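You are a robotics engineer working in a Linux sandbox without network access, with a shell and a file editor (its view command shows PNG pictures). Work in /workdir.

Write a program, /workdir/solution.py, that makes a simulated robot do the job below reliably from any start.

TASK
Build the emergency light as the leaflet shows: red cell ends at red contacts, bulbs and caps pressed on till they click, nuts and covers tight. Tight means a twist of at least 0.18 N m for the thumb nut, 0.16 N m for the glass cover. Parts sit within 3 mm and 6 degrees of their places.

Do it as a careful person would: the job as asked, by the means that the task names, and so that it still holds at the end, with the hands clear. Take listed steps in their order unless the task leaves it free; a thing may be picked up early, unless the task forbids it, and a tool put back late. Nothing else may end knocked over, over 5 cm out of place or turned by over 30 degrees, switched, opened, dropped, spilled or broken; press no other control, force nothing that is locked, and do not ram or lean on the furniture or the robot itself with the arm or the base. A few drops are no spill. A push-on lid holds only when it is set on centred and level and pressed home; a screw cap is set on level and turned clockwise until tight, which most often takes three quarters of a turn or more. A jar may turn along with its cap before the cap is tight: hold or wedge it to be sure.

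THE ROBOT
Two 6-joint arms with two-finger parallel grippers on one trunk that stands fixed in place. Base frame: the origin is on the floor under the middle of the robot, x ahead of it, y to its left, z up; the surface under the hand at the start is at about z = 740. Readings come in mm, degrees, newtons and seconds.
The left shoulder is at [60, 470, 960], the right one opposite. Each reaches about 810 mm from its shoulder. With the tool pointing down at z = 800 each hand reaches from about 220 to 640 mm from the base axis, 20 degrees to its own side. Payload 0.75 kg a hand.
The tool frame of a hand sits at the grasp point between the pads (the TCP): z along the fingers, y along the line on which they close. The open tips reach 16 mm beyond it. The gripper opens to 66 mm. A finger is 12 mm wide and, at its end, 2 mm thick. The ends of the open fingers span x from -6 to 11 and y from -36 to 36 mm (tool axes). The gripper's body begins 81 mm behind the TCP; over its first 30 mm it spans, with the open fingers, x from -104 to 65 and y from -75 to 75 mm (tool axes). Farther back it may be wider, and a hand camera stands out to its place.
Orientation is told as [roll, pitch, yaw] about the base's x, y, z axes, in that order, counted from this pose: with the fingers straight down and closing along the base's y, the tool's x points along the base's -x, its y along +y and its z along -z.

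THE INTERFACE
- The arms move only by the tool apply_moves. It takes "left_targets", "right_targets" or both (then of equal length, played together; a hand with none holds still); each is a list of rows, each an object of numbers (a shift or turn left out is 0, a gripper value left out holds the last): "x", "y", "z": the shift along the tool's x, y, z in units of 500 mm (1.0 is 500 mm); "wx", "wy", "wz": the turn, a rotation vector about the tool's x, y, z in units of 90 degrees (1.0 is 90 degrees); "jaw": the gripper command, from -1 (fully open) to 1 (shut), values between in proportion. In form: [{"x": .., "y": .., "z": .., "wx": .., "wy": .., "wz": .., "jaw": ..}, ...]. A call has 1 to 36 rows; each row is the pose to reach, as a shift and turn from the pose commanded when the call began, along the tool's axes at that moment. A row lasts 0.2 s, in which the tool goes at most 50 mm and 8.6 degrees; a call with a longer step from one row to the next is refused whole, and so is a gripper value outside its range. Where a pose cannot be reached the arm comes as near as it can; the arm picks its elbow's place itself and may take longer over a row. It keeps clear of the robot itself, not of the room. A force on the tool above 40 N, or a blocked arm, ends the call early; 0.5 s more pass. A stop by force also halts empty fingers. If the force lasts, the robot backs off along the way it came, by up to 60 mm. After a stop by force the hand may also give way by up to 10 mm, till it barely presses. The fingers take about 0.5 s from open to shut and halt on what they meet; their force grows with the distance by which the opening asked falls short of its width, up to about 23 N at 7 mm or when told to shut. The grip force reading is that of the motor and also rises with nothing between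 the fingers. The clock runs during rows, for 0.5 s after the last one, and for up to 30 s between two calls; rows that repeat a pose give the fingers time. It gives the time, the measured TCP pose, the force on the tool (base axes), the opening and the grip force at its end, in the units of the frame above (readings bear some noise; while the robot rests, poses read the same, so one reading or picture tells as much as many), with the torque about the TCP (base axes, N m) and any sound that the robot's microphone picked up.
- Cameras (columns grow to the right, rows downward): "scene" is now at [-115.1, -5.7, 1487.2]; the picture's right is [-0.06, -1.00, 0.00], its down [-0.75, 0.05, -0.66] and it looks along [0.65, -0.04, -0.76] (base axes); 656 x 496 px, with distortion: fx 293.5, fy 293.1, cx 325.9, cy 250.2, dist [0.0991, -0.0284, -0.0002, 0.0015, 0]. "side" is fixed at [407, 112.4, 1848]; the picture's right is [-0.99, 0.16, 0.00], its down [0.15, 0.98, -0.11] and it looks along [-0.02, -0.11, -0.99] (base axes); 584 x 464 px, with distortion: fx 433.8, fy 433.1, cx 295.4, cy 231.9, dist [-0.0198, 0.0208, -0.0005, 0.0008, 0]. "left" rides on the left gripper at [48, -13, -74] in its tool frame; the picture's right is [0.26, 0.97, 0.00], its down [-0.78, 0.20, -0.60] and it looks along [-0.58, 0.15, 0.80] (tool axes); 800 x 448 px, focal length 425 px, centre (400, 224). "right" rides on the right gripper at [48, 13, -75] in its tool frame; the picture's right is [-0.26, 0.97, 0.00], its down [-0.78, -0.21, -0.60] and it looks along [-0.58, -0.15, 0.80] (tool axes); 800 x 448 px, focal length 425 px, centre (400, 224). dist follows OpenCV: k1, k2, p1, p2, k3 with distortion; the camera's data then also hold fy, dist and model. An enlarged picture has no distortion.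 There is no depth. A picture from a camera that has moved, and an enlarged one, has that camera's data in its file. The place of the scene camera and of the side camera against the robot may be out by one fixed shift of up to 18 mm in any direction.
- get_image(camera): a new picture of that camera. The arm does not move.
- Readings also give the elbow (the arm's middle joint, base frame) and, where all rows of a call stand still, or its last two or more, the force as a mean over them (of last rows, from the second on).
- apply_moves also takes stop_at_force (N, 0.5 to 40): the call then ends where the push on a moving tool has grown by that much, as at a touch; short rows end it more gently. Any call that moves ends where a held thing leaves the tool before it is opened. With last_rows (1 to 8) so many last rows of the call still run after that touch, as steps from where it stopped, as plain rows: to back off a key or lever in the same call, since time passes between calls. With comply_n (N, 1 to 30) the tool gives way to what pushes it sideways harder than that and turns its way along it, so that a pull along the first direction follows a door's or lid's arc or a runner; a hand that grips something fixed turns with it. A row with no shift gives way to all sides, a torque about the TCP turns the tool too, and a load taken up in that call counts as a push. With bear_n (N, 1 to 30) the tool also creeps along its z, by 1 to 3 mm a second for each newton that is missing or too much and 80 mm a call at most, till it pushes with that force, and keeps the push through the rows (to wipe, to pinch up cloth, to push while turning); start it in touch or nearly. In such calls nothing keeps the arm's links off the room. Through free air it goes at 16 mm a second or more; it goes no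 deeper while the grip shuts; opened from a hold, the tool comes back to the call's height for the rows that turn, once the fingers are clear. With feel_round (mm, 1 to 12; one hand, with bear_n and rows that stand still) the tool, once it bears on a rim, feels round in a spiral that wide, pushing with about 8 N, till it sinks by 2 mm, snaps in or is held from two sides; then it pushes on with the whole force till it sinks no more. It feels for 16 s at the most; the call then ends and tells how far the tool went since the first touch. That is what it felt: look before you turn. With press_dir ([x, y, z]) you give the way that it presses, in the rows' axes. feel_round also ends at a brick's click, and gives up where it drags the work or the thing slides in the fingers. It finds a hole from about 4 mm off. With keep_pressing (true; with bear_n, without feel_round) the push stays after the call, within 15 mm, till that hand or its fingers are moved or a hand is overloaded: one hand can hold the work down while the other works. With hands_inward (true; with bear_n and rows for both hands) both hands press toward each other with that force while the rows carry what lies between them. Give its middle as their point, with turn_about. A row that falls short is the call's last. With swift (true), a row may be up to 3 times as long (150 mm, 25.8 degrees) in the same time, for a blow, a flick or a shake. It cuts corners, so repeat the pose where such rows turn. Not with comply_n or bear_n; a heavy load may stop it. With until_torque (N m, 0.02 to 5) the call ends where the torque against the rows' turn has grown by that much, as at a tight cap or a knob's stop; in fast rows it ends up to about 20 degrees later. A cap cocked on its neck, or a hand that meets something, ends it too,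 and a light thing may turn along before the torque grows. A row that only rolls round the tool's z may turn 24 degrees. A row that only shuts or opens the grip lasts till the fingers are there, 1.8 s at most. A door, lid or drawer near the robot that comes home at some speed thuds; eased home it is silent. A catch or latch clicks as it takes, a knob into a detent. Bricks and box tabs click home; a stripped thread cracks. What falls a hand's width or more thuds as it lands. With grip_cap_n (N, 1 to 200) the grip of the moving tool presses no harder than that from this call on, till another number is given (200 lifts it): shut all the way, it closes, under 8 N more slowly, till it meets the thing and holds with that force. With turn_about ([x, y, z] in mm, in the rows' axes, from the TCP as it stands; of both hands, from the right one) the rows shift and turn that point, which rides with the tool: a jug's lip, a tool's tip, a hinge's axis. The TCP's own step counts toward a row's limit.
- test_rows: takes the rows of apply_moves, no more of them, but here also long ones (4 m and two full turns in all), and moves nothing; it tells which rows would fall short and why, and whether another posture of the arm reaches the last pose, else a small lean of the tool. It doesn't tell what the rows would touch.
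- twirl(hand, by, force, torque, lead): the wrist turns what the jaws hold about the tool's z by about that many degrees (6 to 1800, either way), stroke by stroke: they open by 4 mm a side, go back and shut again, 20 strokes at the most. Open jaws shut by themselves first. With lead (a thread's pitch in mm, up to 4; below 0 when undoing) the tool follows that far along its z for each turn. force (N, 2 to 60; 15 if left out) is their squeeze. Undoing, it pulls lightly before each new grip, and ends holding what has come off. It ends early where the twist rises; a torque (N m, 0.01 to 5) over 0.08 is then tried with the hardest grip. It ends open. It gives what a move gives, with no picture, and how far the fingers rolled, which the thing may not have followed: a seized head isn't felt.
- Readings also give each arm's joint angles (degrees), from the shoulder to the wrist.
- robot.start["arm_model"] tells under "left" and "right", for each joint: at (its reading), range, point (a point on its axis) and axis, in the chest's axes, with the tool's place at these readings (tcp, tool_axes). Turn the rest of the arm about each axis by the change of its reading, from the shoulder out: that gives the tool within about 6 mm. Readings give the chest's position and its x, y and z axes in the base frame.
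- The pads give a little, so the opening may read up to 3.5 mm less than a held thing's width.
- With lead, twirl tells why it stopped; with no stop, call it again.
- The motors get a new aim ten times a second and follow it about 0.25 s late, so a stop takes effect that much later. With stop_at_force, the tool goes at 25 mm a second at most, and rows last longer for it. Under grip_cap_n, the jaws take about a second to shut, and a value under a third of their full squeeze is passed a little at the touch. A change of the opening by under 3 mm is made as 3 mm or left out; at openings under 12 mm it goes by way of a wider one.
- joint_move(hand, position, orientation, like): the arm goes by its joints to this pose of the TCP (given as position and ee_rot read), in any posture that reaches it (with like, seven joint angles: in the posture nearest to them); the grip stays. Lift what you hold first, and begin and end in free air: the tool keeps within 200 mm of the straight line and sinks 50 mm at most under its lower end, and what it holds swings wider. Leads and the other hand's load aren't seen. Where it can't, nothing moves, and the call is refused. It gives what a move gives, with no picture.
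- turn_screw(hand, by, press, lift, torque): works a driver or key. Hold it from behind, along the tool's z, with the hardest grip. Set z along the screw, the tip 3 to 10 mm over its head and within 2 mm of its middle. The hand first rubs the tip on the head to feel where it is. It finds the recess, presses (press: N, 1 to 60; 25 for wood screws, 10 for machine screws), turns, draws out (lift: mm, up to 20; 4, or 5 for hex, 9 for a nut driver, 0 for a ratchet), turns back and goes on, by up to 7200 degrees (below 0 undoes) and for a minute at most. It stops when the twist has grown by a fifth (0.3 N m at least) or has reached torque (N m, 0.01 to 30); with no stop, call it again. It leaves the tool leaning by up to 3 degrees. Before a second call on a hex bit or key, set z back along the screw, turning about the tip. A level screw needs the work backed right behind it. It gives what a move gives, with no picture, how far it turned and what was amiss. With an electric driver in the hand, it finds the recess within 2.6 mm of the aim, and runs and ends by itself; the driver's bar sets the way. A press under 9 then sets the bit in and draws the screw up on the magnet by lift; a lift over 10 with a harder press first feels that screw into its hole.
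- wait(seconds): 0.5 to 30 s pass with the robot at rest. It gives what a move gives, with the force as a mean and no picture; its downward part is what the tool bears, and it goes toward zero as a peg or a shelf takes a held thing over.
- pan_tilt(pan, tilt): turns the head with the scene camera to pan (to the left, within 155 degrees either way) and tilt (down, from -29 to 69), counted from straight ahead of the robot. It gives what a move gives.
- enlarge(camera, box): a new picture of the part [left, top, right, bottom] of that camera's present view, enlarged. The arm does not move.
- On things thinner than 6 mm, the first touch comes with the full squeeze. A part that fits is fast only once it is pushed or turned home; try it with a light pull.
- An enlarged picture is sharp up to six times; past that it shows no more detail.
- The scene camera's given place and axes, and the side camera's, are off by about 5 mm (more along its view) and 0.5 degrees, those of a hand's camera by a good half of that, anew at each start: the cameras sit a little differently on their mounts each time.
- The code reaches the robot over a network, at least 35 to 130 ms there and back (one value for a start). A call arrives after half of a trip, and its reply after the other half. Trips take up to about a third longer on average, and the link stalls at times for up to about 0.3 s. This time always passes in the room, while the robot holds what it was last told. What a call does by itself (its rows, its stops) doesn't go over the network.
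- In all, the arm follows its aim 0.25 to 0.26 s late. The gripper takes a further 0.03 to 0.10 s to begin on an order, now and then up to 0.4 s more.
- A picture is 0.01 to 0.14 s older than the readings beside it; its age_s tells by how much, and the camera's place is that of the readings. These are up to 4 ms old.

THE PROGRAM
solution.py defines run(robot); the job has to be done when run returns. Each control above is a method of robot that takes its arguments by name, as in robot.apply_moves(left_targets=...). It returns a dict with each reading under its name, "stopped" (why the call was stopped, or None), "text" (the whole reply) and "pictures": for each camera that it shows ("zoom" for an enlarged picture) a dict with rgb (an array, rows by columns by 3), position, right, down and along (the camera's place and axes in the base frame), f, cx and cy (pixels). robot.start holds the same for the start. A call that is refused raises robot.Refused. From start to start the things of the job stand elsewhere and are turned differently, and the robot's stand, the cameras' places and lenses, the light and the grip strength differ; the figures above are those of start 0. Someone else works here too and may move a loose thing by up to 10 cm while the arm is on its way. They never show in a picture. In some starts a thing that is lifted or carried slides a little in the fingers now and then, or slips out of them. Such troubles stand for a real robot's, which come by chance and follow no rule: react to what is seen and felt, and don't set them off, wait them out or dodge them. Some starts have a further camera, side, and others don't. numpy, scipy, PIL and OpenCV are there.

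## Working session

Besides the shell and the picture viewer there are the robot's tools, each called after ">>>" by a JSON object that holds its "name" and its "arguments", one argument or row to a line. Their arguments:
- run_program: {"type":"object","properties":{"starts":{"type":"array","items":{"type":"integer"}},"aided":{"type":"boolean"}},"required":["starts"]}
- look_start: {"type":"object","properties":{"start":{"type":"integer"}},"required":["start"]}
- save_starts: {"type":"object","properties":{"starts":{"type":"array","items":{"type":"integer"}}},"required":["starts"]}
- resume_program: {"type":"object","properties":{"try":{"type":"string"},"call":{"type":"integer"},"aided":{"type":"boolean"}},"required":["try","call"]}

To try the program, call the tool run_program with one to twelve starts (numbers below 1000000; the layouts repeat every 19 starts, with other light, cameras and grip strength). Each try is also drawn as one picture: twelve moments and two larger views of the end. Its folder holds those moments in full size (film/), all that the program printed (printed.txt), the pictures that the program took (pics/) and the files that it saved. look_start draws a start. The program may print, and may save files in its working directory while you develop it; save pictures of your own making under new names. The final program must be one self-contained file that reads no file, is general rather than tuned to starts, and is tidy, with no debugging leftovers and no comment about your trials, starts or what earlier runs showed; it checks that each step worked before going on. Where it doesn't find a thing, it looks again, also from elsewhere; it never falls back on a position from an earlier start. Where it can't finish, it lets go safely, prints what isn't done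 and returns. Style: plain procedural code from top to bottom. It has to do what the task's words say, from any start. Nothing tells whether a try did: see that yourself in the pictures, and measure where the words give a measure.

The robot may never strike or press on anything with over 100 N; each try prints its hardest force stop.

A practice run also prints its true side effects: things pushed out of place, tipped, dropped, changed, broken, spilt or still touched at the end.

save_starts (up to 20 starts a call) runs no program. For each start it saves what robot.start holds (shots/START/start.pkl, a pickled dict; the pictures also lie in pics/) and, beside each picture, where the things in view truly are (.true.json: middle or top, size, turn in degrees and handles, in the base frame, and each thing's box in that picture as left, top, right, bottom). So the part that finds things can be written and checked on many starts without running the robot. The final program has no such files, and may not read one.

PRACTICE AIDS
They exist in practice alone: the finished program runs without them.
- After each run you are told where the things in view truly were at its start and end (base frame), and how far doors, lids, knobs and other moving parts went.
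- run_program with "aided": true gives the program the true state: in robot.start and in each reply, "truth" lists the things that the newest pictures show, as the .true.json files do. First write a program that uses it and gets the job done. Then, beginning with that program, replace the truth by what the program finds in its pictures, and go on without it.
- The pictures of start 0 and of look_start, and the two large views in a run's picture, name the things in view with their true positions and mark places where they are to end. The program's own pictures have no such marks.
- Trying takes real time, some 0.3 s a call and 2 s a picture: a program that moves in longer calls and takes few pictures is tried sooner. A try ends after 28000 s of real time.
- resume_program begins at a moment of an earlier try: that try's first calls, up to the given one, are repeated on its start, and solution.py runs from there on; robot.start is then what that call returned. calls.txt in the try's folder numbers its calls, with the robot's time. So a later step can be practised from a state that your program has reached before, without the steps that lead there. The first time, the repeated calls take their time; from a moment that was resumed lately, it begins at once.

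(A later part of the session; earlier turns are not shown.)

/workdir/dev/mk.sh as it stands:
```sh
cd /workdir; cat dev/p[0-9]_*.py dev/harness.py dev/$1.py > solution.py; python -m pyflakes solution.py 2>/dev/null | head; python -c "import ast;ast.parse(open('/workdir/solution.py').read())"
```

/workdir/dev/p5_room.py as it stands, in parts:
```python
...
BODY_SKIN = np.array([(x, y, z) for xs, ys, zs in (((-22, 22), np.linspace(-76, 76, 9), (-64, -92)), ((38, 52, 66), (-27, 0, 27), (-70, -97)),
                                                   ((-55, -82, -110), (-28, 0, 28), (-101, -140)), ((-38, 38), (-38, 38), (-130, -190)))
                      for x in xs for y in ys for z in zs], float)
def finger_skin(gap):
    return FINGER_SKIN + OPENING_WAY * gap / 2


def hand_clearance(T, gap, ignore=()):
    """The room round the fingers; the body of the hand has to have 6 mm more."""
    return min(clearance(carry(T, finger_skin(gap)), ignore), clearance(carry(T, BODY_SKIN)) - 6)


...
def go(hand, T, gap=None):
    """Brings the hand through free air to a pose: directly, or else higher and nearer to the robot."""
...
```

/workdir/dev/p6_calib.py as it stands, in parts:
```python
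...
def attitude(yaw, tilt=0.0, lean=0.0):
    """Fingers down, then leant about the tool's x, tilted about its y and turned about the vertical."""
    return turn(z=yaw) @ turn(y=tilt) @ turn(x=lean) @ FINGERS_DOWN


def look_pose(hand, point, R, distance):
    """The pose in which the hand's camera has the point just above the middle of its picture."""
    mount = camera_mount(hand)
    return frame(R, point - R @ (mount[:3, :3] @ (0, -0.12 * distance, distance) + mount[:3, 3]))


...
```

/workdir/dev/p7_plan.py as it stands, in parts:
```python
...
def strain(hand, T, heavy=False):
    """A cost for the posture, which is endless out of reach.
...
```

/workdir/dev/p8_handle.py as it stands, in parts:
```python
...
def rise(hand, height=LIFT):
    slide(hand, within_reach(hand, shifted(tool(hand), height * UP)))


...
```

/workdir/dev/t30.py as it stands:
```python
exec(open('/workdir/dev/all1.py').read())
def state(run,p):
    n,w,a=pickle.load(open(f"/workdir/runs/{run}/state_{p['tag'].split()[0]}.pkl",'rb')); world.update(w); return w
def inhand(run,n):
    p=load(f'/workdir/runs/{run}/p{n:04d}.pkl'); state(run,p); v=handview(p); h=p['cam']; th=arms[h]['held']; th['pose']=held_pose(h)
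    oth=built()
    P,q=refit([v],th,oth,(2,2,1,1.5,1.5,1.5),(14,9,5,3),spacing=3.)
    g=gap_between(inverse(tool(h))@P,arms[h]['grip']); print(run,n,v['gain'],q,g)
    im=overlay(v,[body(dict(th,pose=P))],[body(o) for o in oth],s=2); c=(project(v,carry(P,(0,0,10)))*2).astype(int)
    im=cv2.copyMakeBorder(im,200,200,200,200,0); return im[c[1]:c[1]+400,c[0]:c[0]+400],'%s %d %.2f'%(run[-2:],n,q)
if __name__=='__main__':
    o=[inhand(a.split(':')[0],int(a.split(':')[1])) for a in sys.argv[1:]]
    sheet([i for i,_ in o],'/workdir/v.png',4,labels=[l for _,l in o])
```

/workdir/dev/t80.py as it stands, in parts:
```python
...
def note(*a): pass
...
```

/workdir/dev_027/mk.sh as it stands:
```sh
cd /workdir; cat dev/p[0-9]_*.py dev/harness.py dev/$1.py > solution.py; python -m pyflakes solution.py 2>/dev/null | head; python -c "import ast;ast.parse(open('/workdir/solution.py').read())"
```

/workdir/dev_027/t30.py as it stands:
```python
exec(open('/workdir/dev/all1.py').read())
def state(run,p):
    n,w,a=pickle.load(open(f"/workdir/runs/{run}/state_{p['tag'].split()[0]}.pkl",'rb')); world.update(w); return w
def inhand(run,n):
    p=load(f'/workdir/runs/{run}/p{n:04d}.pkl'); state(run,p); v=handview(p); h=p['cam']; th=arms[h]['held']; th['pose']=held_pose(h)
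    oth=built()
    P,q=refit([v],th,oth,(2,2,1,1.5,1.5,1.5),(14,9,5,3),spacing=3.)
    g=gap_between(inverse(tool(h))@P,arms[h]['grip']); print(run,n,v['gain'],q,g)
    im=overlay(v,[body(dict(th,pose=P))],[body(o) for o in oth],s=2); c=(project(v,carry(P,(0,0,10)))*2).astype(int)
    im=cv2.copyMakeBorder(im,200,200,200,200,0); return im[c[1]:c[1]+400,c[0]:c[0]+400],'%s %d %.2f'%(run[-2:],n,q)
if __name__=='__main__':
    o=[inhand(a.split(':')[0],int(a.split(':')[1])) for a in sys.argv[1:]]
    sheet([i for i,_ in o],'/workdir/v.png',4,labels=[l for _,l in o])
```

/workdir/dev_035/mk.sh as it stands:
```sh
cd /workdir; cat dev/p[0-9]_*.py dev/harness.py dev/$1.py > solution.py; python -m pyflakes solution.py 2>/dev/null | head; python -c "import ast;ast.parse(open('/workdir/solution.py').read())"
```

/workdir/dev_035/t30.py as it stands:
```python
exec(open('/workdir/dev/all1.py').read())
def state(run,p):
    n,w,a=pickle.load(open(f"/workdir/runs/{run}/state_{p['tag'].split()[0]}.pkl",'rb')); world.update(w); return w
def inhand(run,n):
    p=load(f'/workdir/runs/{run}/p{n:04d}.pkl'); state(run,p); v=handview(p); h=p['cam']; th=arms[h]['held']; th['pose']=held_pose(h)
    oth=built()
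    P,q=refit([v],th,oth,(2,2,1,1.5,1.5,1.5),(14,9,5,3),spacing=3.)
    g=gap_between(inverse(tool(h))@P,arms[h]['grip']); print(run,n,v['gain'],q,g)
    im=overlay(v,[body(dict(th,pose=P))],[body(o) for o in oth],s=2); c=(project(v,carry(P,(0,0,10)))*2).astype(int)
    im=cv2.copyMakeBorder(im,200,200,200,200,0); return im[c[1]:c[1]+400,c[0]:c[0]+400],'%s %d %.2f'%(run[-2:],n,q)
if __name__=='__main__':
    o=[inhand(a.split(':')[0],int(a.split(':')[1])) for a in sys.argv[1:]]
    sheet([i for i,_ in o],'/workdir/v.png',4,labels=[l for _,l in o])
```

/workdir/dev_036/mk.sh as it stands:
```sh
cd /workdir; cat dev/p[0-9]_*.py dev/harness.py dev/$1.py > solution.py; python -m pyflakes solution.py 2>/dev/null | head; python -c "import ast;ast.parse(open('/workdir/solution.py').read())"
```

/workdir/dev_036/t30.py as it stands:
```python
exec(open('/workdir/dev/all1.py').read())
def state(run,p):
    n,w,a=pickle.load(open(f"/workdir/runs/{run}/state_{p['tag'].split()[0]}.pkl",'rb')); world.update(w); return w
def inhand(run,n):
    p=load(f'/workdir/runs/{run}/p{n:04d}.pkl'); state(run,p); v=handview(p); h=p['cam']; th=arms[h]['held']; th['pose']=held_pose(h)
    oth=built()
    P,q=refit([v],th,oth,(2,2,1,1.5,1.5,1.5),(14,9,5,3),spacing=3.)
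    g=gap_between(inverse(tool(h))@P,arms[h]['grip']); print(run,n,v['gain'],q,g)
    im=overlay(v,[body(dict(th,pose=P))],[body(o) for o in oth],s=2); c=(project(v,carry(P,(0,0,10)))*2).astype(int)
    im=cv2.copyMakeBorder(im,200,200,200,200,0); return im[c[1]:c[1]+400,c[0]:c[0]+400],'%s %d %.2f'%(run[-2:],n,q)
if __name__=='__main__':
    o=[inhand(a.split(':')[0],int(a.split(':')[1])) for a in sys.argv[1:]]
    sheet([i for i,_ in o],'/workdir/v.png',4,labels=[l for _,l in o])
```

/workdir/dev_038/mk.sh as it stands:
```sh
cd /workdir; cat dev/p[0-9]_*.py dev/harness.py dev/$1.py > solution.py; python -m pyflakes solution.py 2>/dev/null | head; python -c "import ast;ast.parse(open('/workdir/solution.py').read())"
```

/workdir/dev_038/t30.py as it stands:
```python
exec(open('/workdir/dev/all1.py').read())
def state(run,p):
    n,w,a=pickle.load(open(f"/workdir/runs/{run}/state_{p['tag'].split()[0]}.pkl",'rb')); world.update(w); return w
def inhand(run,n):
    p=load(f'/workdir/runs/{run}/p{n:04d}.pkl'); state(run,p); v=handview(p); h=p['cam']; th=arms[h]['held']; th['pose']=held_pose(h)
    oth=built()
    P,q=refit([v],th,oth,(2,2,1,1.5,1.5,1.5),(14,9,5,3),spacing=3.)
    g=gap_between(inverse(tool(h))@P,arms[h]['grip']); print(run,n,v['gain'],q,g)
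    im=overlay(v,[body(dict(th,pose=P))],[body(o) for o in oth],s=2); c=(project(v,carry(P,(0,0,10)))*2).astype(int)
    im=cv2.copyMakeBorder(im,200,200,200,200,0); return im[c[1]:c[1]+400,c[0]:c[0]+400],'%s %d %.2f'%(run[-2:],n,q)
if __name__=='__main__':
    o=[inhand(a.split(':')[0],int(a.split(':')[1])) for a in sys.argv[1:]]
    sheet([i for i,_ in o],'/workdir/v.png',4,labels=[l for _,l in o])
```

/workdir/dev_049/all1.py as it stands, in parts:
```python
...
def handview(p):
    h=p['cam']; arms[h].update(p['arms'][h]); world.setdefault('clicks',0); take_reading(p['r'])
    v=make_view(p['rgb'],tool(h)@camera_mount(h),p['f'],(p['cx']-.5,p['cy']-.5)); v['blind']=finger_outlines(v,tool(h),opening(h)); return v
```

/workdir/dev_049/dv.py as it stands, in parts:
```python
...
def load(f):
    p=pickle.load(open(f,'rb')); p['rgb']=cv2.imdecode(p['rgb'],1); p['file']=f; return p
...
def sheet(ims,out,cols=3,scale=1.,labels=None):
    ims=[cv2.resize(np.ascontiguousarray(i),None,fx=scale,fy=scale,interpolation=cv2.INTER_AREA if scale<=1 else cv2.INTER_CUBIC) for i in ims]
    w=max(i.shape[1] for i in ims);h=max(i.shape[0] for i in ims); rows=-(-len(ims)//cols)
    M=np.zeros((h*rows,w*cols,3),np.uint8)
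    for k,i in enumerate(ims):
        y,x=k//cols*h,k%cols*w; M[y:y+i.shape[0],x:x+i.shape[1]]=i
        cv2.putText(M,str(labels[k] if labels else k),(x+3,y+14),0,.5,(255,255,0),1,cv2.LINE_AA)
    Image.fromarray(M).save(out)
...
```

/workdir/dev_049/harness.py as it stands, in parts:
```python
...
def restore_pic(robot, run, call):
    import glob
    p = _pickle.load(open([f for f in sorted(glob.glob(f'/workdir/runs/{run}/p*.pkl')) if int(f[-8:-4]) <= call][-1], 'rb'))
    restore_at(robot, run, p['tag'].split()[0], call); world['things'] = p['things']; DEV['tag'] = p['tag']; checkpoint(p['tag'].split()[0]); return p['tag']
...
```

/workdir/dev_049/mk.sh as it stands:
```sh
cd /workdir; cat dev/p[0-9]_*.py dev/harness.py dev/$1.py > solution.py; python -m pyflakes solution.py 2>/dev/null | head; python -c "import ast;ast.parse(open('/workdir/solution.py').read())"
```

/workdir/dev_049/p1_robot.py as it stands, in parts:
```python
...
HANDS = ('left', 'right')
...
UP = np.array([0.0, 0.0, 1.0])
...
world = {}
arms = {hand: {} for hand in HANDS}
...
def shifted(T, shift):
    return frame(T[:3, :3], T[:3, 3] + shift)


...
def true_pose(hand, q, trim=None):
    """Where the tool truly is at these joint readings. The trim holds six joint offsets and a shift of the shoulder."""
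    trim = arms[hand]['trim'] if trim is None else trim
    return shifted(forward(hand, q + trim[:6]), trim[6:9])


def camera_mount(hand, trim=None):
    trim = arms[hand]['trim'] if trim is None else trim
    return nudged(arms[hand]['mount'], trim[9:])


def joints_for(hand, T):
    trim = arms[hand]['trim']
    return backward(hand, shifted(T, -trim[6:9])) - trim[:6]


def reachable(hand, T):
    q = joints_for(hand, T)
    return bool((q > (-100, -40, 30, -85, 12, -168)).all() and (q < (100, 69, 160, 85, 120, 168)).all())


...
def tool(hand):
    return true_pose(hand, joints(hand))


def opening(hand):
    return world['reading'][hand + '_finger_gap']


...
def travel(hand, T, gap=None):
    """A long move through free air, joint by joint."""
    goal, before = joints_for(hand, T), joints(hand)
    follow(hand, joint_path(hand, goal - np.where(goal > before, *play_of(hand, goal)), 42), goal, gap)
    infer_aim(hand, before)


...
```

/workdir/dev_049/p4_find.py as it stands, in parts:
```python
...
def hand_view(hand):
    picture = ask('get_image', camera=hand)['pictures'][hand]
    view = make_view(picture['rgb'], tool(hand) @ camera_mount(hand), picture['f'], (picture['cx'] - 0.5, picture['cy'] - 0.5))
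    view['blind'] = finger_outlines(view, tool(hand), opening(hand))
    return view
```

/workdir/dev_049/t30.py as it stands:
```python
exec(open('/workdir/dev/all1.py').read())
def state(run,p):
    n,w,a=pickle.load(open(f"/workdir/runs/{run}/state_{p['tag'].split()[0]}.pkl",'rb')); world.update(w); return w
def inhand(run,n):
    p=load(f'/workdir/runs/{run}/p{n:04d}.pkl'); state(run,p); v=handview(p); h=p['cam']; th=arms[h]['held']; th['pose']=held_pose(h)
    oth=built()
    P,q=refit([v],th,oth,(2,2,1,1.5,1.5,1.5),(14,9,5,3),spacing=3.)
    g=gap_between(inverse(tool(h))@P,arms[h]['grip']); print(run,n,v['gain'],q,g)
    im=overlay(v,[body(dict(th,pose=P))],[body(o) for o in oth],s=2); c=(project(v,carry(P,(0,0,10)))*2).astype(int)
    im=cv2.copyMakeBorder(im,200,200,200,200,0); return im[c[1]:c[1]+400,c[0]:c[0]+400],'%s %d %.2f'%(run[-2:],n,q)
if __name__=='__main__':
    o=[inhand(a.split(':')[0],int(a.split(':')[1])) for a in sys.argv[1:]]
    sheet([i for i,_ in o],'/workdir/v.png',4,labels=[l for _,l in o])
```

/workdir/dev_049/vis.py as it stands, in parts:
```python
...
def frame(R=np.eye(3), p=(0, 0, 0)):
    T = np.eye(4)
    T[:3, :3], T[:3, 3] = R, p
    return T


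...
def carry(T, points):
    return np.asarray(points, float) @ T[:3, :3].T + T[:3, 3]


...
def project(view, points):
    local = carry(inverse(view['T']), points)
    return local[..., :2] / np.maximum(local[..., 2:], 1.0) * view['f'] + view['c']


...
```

View /workdir/v.png

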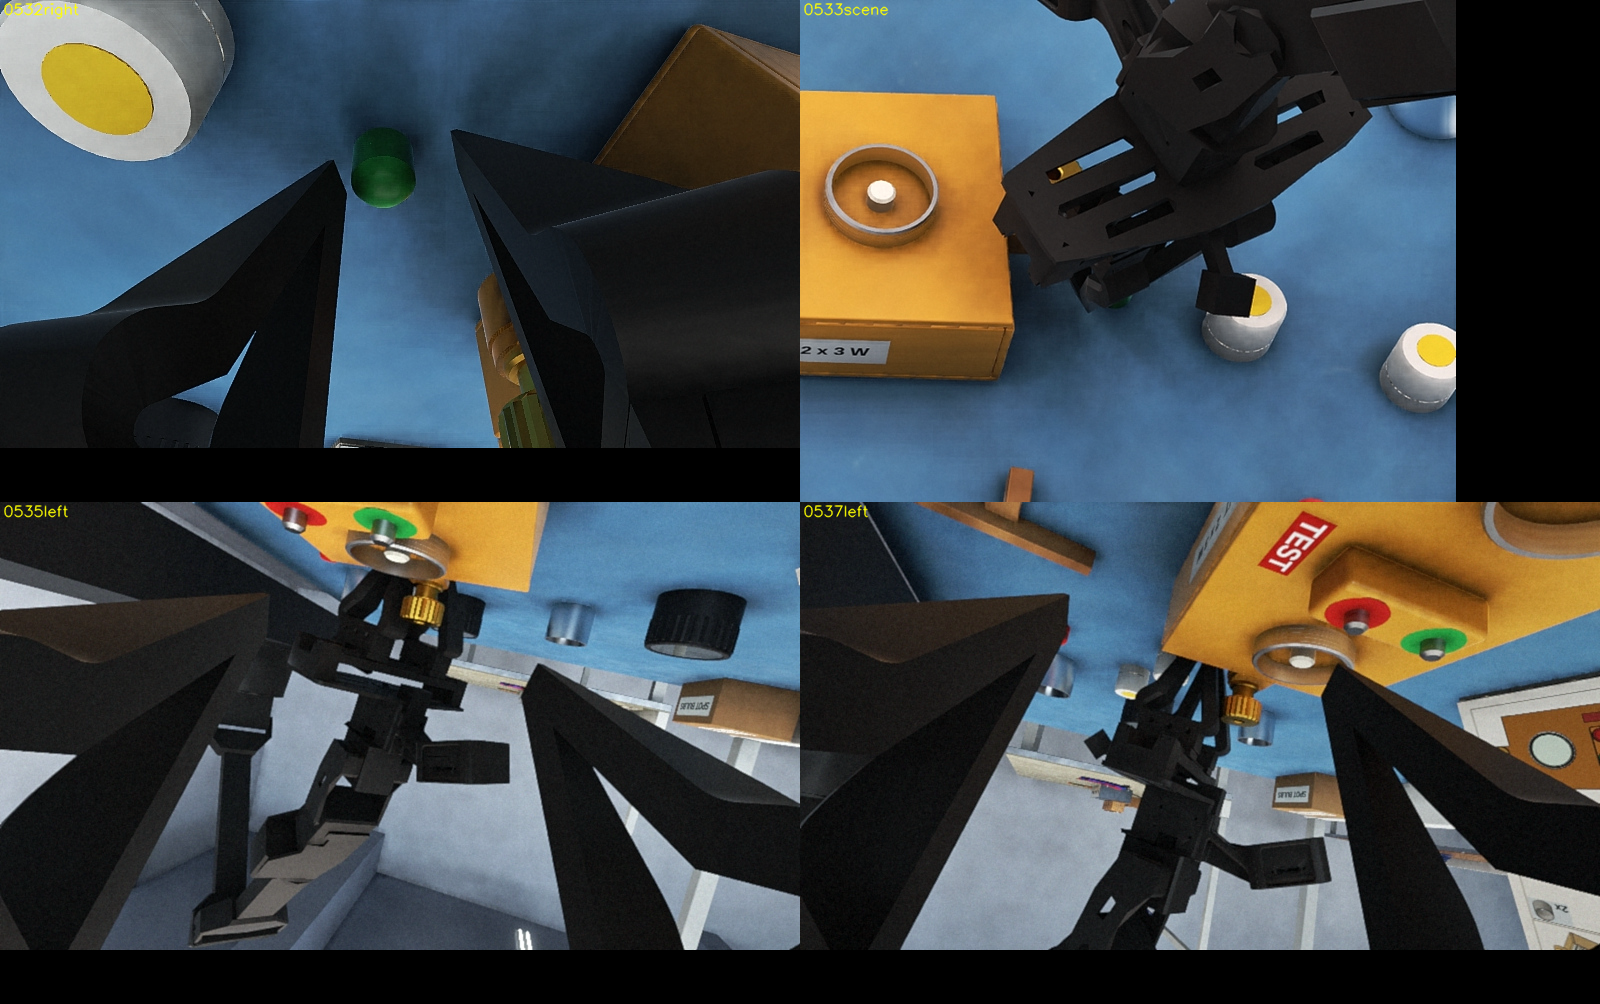

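```bash
cd /workdir; export OMP_NUM_THREADS=1; cat > dev/t85.py <<'EOF'
exec(open("/workdir/dev/t30.py").read().rsplit("\nif __name__",1)[0])
run='052_start81'; ims=[]
for n in (535,537):
    p=load(f'/workdir/runs/{run}/p{n:04d}.pkl'); state(run,p); v=handview(p)
    for h in HANDS: arms[h].update(p['arms'][h])
    world['reading']=p['r']
    T=tool('right'); g=opening('right'); s=4
    c=project(v,carry(T,(0,0,-50))).astype(int)
    im=(255*(p['rgb']/255.)**0.5).astype(np.uint8); im=cv2.resize(im,None,fx=s,fy=s,interpolation=cv2.INTER_CUBIC)
    for pts,col in ((finger_skin(g),(0,255,0)),(BODY_SKIN,(255,0,255))):
        for q in project(v,carry(T,pts)): cv2.circle(im,tuple(((q+.5)*s).astype(int).tolist()),2,col,-1)
    im=cv2.copyMakeBorder(im,500,500,500,500,0); x,y=c*s+500
    ims.append(im[y-400:y+500,x-420:x+420][::-1,::-1])
cv2.imwrite('/workdir/v.png',np.hstack(ims)[:,:,::-1])
EOF
python dev/t85.py
```

```text
(no output)
```

View /workdir/v.png

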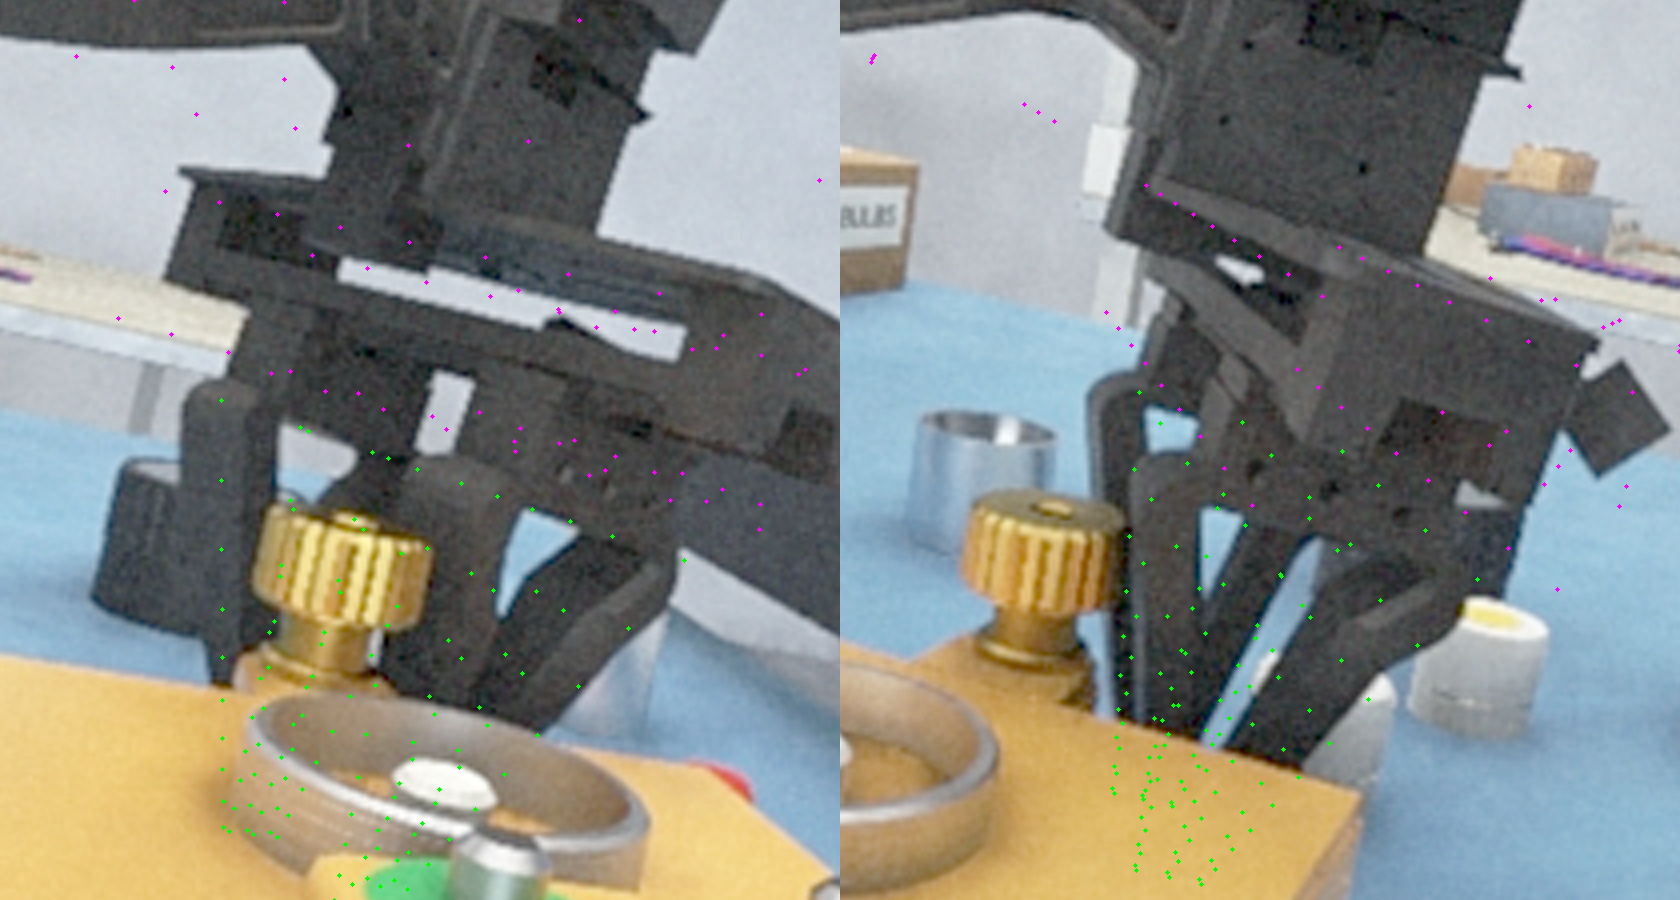

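```bash
cd /workdir; cat > dev/r1.py <<'EOF'
def run(robot):
    restore_pic(robot, '050_start81', 531)
    rise('right', 80)
    P = np.array((400., -90, 900))
    go('right', frame(attitude(0), P), 30)
    point = P + 45 * UP
    best = None
    for yaw in range(-180, 180, 10):
        for tilt in range(-80, 81, 5):
            for lean in (-20, 0, 20):
                T = look_pose('left', point, attitude(yaw, tilt, lean), 230)
                C = T @ camera_mount('left')
                if reachable('left', T) and hand_clearance(T, 66) > 12 and T[1, 3] > P[1] + 140:
                    s = -abs(C[2, 2] + 0.25) - 0.1 * abs(C[2, 0]) - 0.03 * strain('left', T)
                    if best is None or s > best[0]: best = s, T
    note(best[0], best[1][:3, 3], (best[1] @ camera_mount('left'))[:3, 2])
    go('left', best[1], 66)
    q = joints_for('right', frame(attitude(0), P))
    for a in np.arange(-165, 166, 22):
        q[5] = a
        travel('right', true_pose('right', q)); hand_view('left')
EOF
sh dev/mk.sh r1
```

```text
(no output)
```

>>> {"name": "resume_program", "arguments": {
  "try": "050_start81",
  "call": 531
}}

```text
start 81: the program crashed; ended at 948 s after 2 calls; force stops 0; side effects: none; picture: runs/053_start81/film.png
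truly, at the start (base frame, mm): emergency light housing middle [416.0, 4.0, 770.0], turned -90.0 degrees; battery cell middle [576.0, 342.0, 749.0], turned 63.0 degrees; battery cell middle [463.0, 289.0, 754.0], turned 9.0 degrees; battery cell middle [470.0, 248.0, 754.0], turned 9.0 degrees; battery cell middle [539.0, 232.0, 749.0], turned -73.0 degrees; charger module middle [324.0, 207.0, 754.0], turned 161.0 degrees; mains terminal middle [386.0, 259.0, 749.0], turned -8.0 degrees; surge module middle [249.0, 299.0, 752.0], turned -29.0 degrees; front plate middle [234.0, -50.0, 765.0], turned -97.0 degrees; spot reflector middle [265.0, -336.0, 757.0], turned 53.0 degrees; spot reflector middle [493.0, -322.0, 757.0], turned -40.0 degrees; thumb nut middle [324.0, 276.0, 752.0], turned -89.0 degrees; spot bulb middle [357.0, -222.0, 753.0], turned 70.0 degrees; glass cover middle [569.0, -231.0, 760.0], turned -31.0 degrees; thumb nut middle [344.0, 355.0, 752.0], turned -160.0 degrees; spot bulb middle [338.0, -297.0, 753.0], turned 144.0 degrees
truly, at the end (base frame, mm): emergency light housing middle [375.0, 0.0, 770.0], turned -87.0 degrees; front plate middle [376.0, 2.0, 797.0], turned -87.0 degrees; spot reflector middle [265.0, -336.0, 757.0], turned 53.0 degrees; spot reflector middle [493.0, -322.0, 757.0], turned -40.0 degrees; thumb nut middle [369.0, 130.0, 800.0], turned -102.0 degrees; spot bulb middle [357.0, -222.0, 753.0], turned 70.0 degrees; glass cover middle [569.0, -231.0, 760.0], turned -31.0 degrees; thumb nut middle [382.0, -130.0, 800.0], turned 94.0 degrees; spot bulb middle [338.0, -297.0, 753.0], turned 144.0 degrees; glass cover middle [375.0, -371.0, 760.0], turned 107.0 degrees; button cap middle [261.0, -244.0, 748.0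], turned -57.0 degrees; pilot cap middle [373.0, -169.0, 748.0], turned -68.0 degrees; lid rest middle [234.0, -50.0, 746.0], turned -97.0 degrees; leaflet middle [694.0, 63.0, 873.0], turned -96.0 degrees; cell cradle middle [467.0, 268.0, 745.0], turned -81.0 degrees
Traceback (most recent call last):
  File "solution.py", line 2204, in run
    note(best[0], best[1][:3, 3], (best[1] @ camera_mount('left'))[:3, 2])
         ~~~~^^^
TypeError: 'NoneType' object is not subscriptable
```

```bash
cd /workdir; export OMP_NUM_THREADS=1; cat runs/053_start81/notes.txt; python - <<'EOF'
import sys; sys.path.insert(0,'/workdir/dev')
from dv import *
ps=[load(f) for f in sorted(glob.glob('/workdir/runs/053_start81/p*.pkl'))]
sheet([(255*(p['rgb'][::-1,::-1][:,180:620]/255.)**0.6).astype(np.uint8) for p in ps],'/workdir/v.png',6,.62,[p['file'][-8:-4] for p in ps])
EOF
```

```text
531 t944 CHECKPOINT greenTraceback (most recent call last):
  File "<stdin>", line 4, in <module>
  File "/workdir/dev/dv.py", line 8, in sheet
    w=max(i.shape[1] for i in ims);h=max(i.shape[0] for i in ims); rows=-(-len(ims)//cols)
ValueError: max() iterable argument is empty
```

View /workdir/v.png

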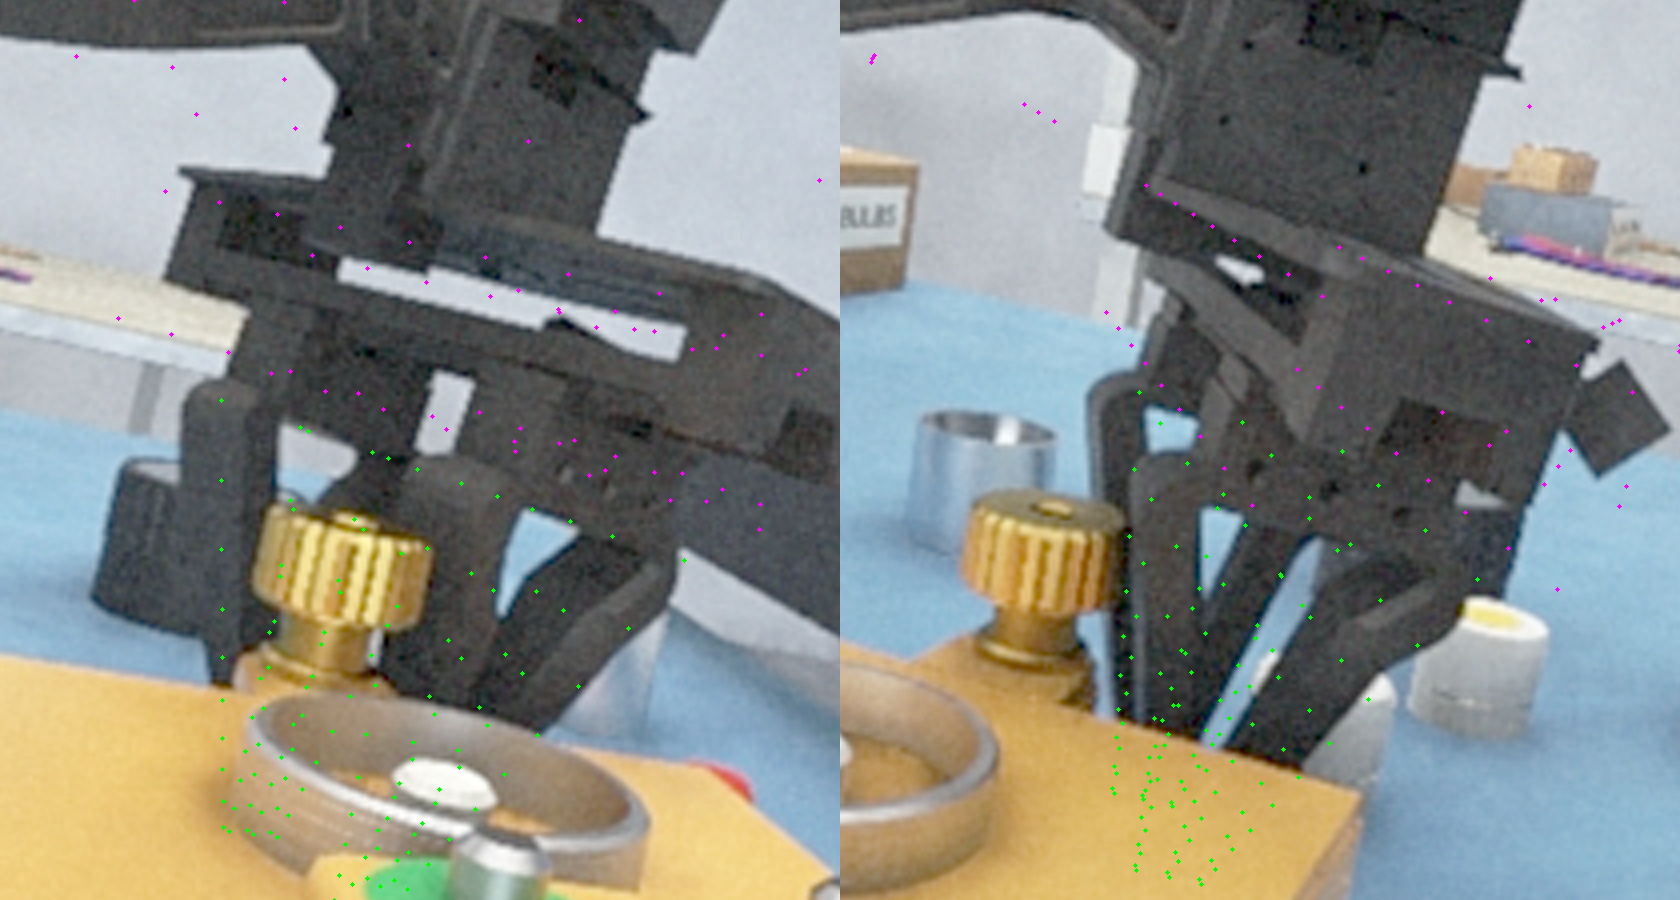

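```bash
cd /workdir; sed -i 's/attitude(yaw, tilt, lean), 230)/attitude(yaw, tilt, lean), 270)/; s/T\[1, 3\] > P\[1\] + 140/np.linalg.norm((T[:3, 3] - P)[:2]) > 135 and np.linalg.norm((C[:3, 3] - P)[:2]) > 200/; s/(400., -90, 900)/(400., -70, 900)/' dev/r1.py; sh dev/mk.sh r1
```

```text
(no output)
```

>>> {"name": "resume_program", "arguments": {
  "try": "050_start81",
  "call": 531
}}

```text
start 81: the program ran to its end; ended at 985 s after 35 calls; force stops 0; side effects: none; picture: runs/054_start81/film.png
truly, at the start (base frame, mm): emergency light housing middle [416.0, 4.0, 770.0], turned -90.0 degrees; battery cell middle [576.0, 342.0, 749.0], turned 63.0 degrees; battery cell middle [463.0, 289.0, 754.0], turned 9.0 degrees; battery cell middle [470.0, 248.0, 754.0], turned 9.0 degrees; battery cell middle [539.0, 232.0, 749.0], turned -73.0 degrees; charger module middle [324.0, 207.0, 754.0], turned 161.0 degrees; mains terminal middle [386.0, 259.0, 749.0], turned -8.0 degrees; surge module middle [249.0, 299.0, 752.0], turned -29.0 degrees; front plate middle [234.0, -50.0, 765.0], turned -97.0 degrees; spot reflector middle [265.0, -336.0, 757.0], turned 53.0 degrees; spot reflector middle [493.0, -322.0, 757.0], turned -40.0 degrees; thumb nut middle [324.0, 276.0, 752.0], turned -89.0 degrees; spot bulb middle [357.0, -222.0, 753.0], turned 70.0 degrees; glass cover middle [569.0, -231.0, 760.0], turned -31.0 degrees; thumb nut middle [344.0, 355.0, 752.0], turned -160.0 degrees; spot bulb middle [338.0, -297.0, 753.0], turned 144.0 degrees
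truly, at the end (base frame, mm): emergency light housing middle [375.0, 0.0, 770.0], turned -87.0 degrees; front plate middle [376.0, 2.0, 797.0], turned -87.0 degrees; spot reflector middle [265.0, -336.0, 757.0], turned 53.0 degrees; spot reflector middle [493.0, -322.0, 757.0], turned -40.0 degrees; thumb nut middle [369.0, 130.0, 800.0], turned -102.0 degrees; spot bulb middle [357.0, -222.0, 753.0], turned 70.0 degrees; glass cover middle [569.0, -231.0, 760.0], turned -31.0 degrees; thumb nut middle [382.0, -130.0, 800.0], turned 94.0 degrees; spot bulb middle [338.0, -297.0, 753.0], turned 144.0 degrees; glass cover middle [375.0, -371.0, 760.0], turned 107.0 degrees; button cap middle [261.0, -244.0, 748.0], turned -57.0 degrees; pilot cap middle [373.0, -169.0, 748.0], turned -68.0 degrees; lid rest middle [234.0, -50.0, 746.0], turned -97.0 degrees; leaflet middle [694.0, 63.0, 873.0], turned -96.0 degrees; cell cradle middle [467.0, 268.0, 745.0], turned -81.0 degrees
```

```bash
cd /workdir; export OMP_NUM_THREADS=1; cat runs/054_start81/notes.txt; python - <<'EOF'
import sys; sys.path.insert(0,'/workdir/dev')
from dv import *
ps=[load(f) for f in sorted(glob.glob('/workdir/runs/054_start81/p*.pkl'))]
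sheet([(255*(p['rgb'][::-1,::-1][:,180:620]/255.)**0.6).astype(np.uint8) for p in ps],'/workdir/v.png',6,.62,[p['file'][-8:-4] for p in ps])
EOF
```

```text
531 t944 CHECKPOINT green
533 t948 -0.02 [299.9 62.1 1012.9] [0.6 -0.8 -0.2]
```

View /workdir/v.png

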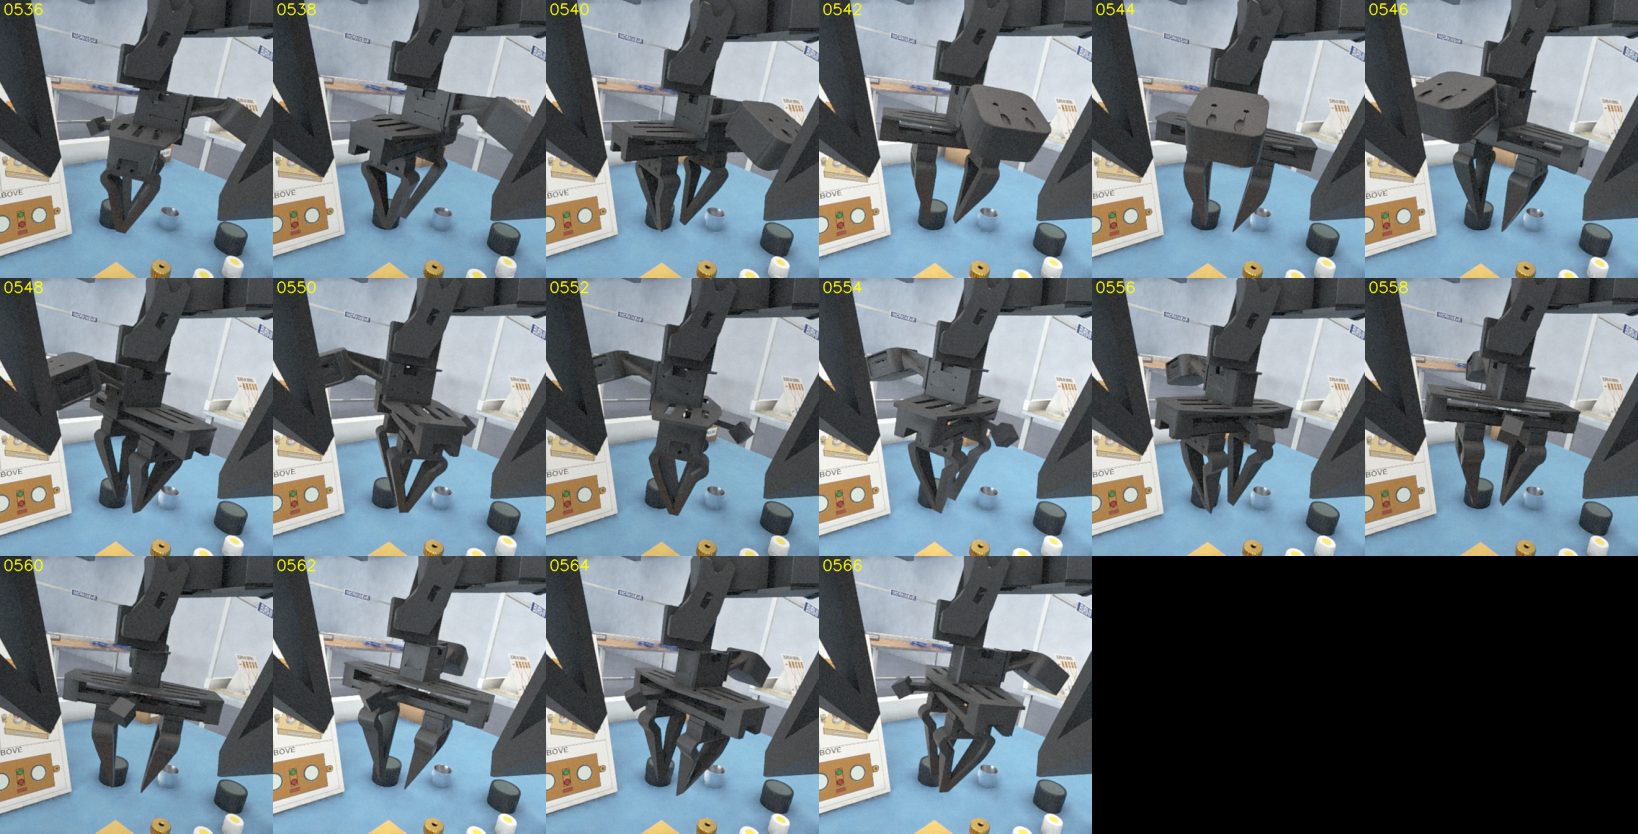

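```bash
cd /workdir; export OMP_NUM_THREADS=1; cat > dev/t86.py <<'EOF'
exec(open("/workdir/dev/t30.py").read().rsplit("\nif __name__",1)[0])
run='054_start81'; V=[]
for f in sorted(glob.glob(f'/workdir/runs/{run}/p*.pkl')):
    p=load(f); state(run,p); v=handview(p)
    for h in HANDS: arms[h].update(p['arms'][h])
    world['reading']=p['r']
    g=cv2.GaussianBlur(p['rgb'].max(2).astype(np.float32),(0,0),0.7)
    V.append((v,tool('right'),(g<75).astype(np.float32)))
gap=opening('right'); print(gap)
X,Y,Z=np.mgrid[-130:90:1.5,-95:95:1.5,-170:26:1.5]; P=np.stack([X,Y,Z],-1).reshape(-1,3)
from scipy import ndimage as ni
def carve(P,d=np.zeros(3)):
    cnt=0
    for v,T,m in V:
        px=project(v,carry(shifted(T,d),P))
        cnt=cnt+(ni.map_coordinates(m,px.T[::-1],order=0,cval=1)<.5)
    return cnt==0
S=np.mgrid[-40:40:2.,-50:50:2.,-50:20:2.].reshape(3,-1).T
best=max(((carve(S,np.array((a,b,0.))).sum(),a,b) for a in np.arange(-4,4.1,1) for b in np.arange(-4,4.1,1))); print(best)
H=carve(P,np.array((best[1],best[2],0.))).reshape(X.shape)
for z in (15,12,6,0,-6,-12,-20,-28,-34,-40,-46,-52,-58,-62,-66,-70,-76,-82,-90,-100,-110,-120):
    k=np.abs(Z[0,0]-z).argmin(); m=H[:,:,k]
    if m.any():
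        b=16-z; print(z,'x',X[:,:,k][m].min(),X[:,:,k][m].max(),'y-gap/2',Y[:,:,k][m].min()+gap/2,Y[:,:,k][m].max()-gap/2,' model',round(-3.4-.19*b,1),round(8.5+.25*b,1),round(2+.35*b,1))
s=3; ims=[]
for ax,(a,b) in ((1,(0,2)),(0,(1,2)),(2,(0,1))):
    im=(255-H.sum(ax).clip(0,12)*14).astype(np.uint8).T; im=cv2.cvtColor(cv2.resize(im,None,fx=s*1.5,fy=s*1.5,interpolation=0),8)
    lo=np.array([-130,-95,-170])-.75
    for pts,col in ((finger_skin(gap),(0,200,0)),(BODY_SKIN,(255,0,255))):
        for q in pts: cv2.circle(im,(int((q[a]-lo[a])*s),int((q[b]-lo[b])*s)),2,col,-1)
    ims.append(cv2.copyMakeBorder(im,0,600-im.shape[0],0,5,0))
cv2.imwrite('/workdir/v.png',np.hstack(ims))
EOF
python dev/t86.py
```

```text
29.6
(np.int64(4230), np.float64(2.0), np.float64(-4.0))
15 x -2.5 8.0 y-gap/2 -2.1999999999999993 1.1999999999999993  model -3.6 8.8 2.4
12 x -4.0 8.0 y-gap/2 -2.1999999999999993 4.199999999999999  model -4.2 9.5 3.4
6 x -5.5 11.0 y-gap/2 -5.199999999999999 5.699999999999999  model -5.3 11.0 5.5
0 x -8.5 12.5 y-gap/2 -8.2 8.7  model -6.4 12.5 7.6
-6 x -11.5 14.0 y-gap/2 -11.2 13.2  model -7.6 14.0 9.7
-12 x -13.0 15.5 y-gap/2 -14.2 14.7  model -8.7 15.5 11.8
-20 x -16.0 17.0 y-gap/2 -18.7 17.7  model -10.2 17.5 14.6
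-28 x -19.0 18.5 y-gap/2 -21.7 22.2  model -11.8 19.5 17.4
-34 x -22.0 20.0 y-gap/2 -23.2 23.7  model -12.9 21.0 19.5
-40 x -23.5 23.0 y-gap/2 -24.7 25.2  model -14.0 22.5 21.6
-46 x -25.0 27.5 y-gap/2 -26.2 26.7  model -15.2 24.0 23.7
-52 x -26.5 26.0 y-gap/2 -27.7 28.2  model -16.3 25.5 25.8
-58 x -23.5 24.5 y-gap/2 -29.2 29.7  model -17.5 27.0 27.9
-62 x -22.0 21.5 y-gap/2 -29.2 28.2  model -18.2 28.0 29.3
-66 x -22.0 29.0 y-gap/2 -29.2 29.7  model -19.0 29.0 30.7
-70 x -23.5 29.0 y-gap/2 -54.7 53.7  model -19.7 30.0 32.1
-76 x -25.0 60.5 y-gap/2 -60.7 61.2  model -20.9 31.5 34.2
-82 x -32.5 63.5 y-gap/2 -60.7 62.7  model -22.0 33.0 36.3
-90 x -38.5 53.0 y-gap/2 -60.7 62.7  model -23.5 35.0 39.1
-100 x -119.5 20.0 y-gap/2 -42.7 43.2  model -25.4 37.5 42.6
-110 x -122.5 11.0 y-gap/2 -9.7 8.7  model -27.3 40.0 46.1
-120 x -128.5 11.0 y-gap/2 -9.7 8.7  model -29.2 42.5 49.6
```

View /workdir/v.png

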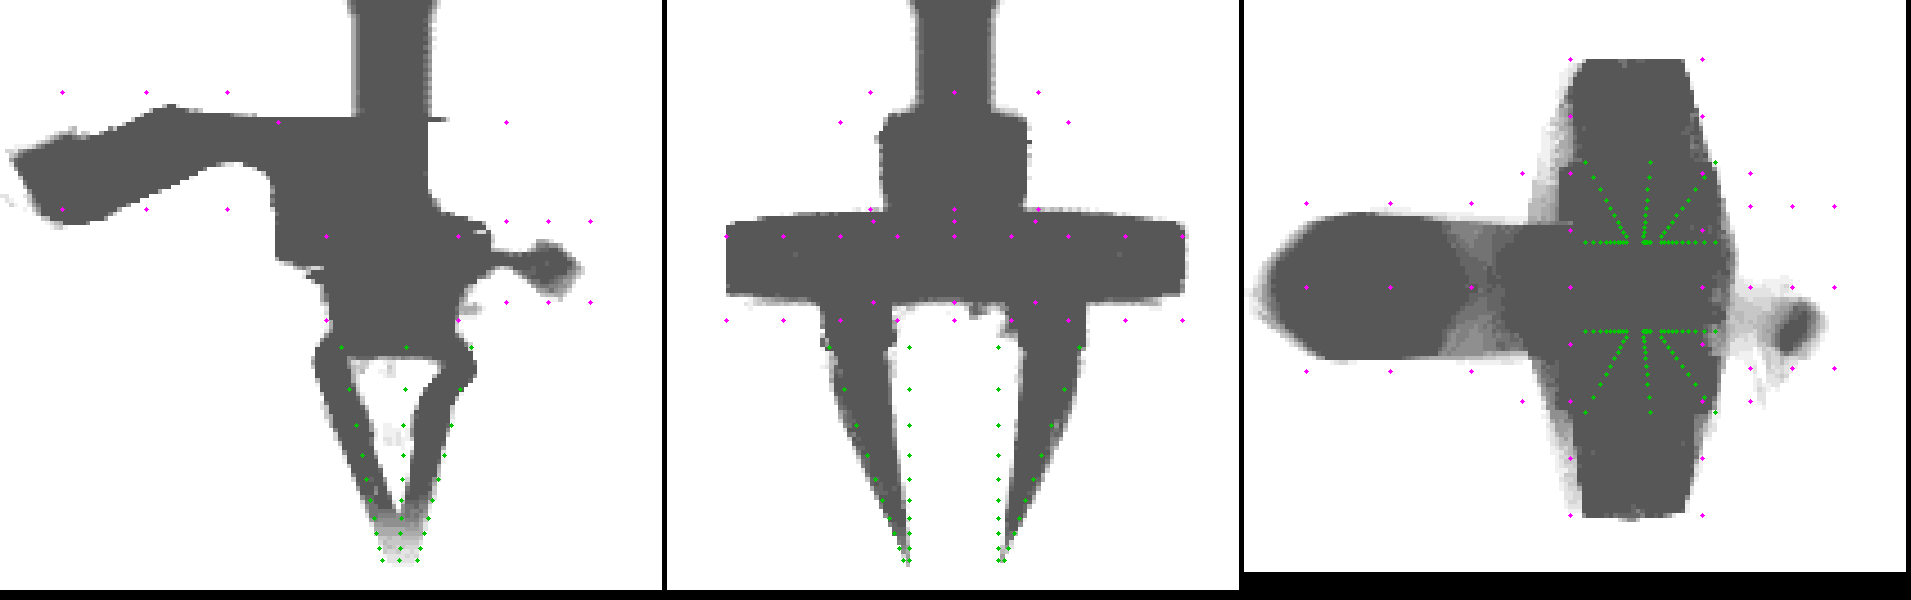

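```bash
cd /workdir; export OMP_NUM_THREADS=1; cat dev/t76.py | cut -c1-250; grep -n "^def fit" -A42 dev/p2*.py | cut -c1-190; grep -l "examined" runs/*/notes.txt | wc -l
```

```text
exec(open('/workdir/dev/t30.py').read().split("if __name__")[0])
import re
R=[]
def note(*a): R.append(a)
cases=[]
for run in sorted(glob.glob('/workdir/runs/'+sys.argv[2]+'_start*')):
    if not os.path.exists(run+'/notes.txt'): continue
    for l in open(run+'/notes.txt'):
        if ' examined ' in l and l.count('[')==2: cases.append((run.split('/')[-1],l))
for run,l in cases[int(sys.argv[1])::2]:
  try:
    n=int(l.split()[0]); name=l.split('examined ')[1].split(' [')[0]
    ps=[p for p in (load(f) for f in sorted(glob.glob(f'/workdir/runs/{run}/p*.pkl')) if n-14<=int(f[-8:-4])<=n) if p['cam']!='scene'][-4:]
    n_,w,a=pickle.load(open(sorted(glob.glob(f'/workdir/runs/{run}/state_*.pkl'),key=os.path.getmtime)[-1],'rb')); world.update(w)
    world['things']=ps[-1]['things']; vs=[dict(handview(p),plain=.6) for p in ps]
    th=fit_anyhow(vs,name,np.array(l.split('[')[1].split(']')[0].split(),float)); r=R[-1]
    print(run[:3],run[-2:],n,name[-5:],'was',l.split(']')[1].split()[0],l.split(']')[2].strip(),'| %.1f %.2f > %.1f %.2f'%(r[1]+r[2]),round(slant(th['pose'])),th['pose'][:3,3].round(),end_for_end(vs,th) if 'glass' in name else '',flush=True)
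  except Exception as e: print(run,n,repr(e))
208:def fit(views, solids, T, others=(), spread=(20, 20, 20, 5, 5, 5), reaches=(12, 6, 3), prior=None, spacing=5.0):
209-    """Moves a shape till its edges lie on those in the views; gives the pose, the share of edges found and how well they fix it."""
210-    prior, spread = T if prior is None else prior, np.array(spread, float)
211-    for reach in reaches:
212-        found = []
213-        for view in views:
214-            points, normals, tint_a, tint_b, _ = visible_edges(view, solids, T, others, spacing)
215-            if len(points):
216-                pixels = project(view, carry(T, points))
217-                offset, strength = find_edges(view, pixels, normals, tint_a, tint_b, reach)
218-                found.append((view, points, normals, (pixels * normals).sum(1) + offset, strength))
219-        if sum(len(f[1]) for f in found) < 12:
220-            return prior, 0.0, np.zeros((6, 6))
221-        strength = np.concatenate([f[4] for f in found])
222-
223-        def misfit(pose):
224-            return np.concatenate([(project(v, carry(pose, p)) * n).sum(1) - at for v, p, n, at, _ in found])
225-        for scale in np.geomspace(reach * 0.6, max(0.7, reach * 0.15), 5):
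226-            miss = misfit(T)
227-            J = np.stack([(misfit(nudged(T, 0.01 * e)) - miss) / 0.01 for e in np.eye(6)], 1)
228-            weight = strength / (1 + (miss / scale) ** 2) ** 2 / (3 * scale) ** 2
229-            firmness = J.T * weight @ J
230-            T = nudged(T, -np.linalg.solve(firmness + np.diag(spread ** -2), J.T * weight @ miss + gap_between(T, prior) / spread ** 2))
231-    return T, float(np.sum((np.abs(misfit(T)) < 1.5) & (strength > 0.15)) / (len(strength) + 4)), firmness
18
```

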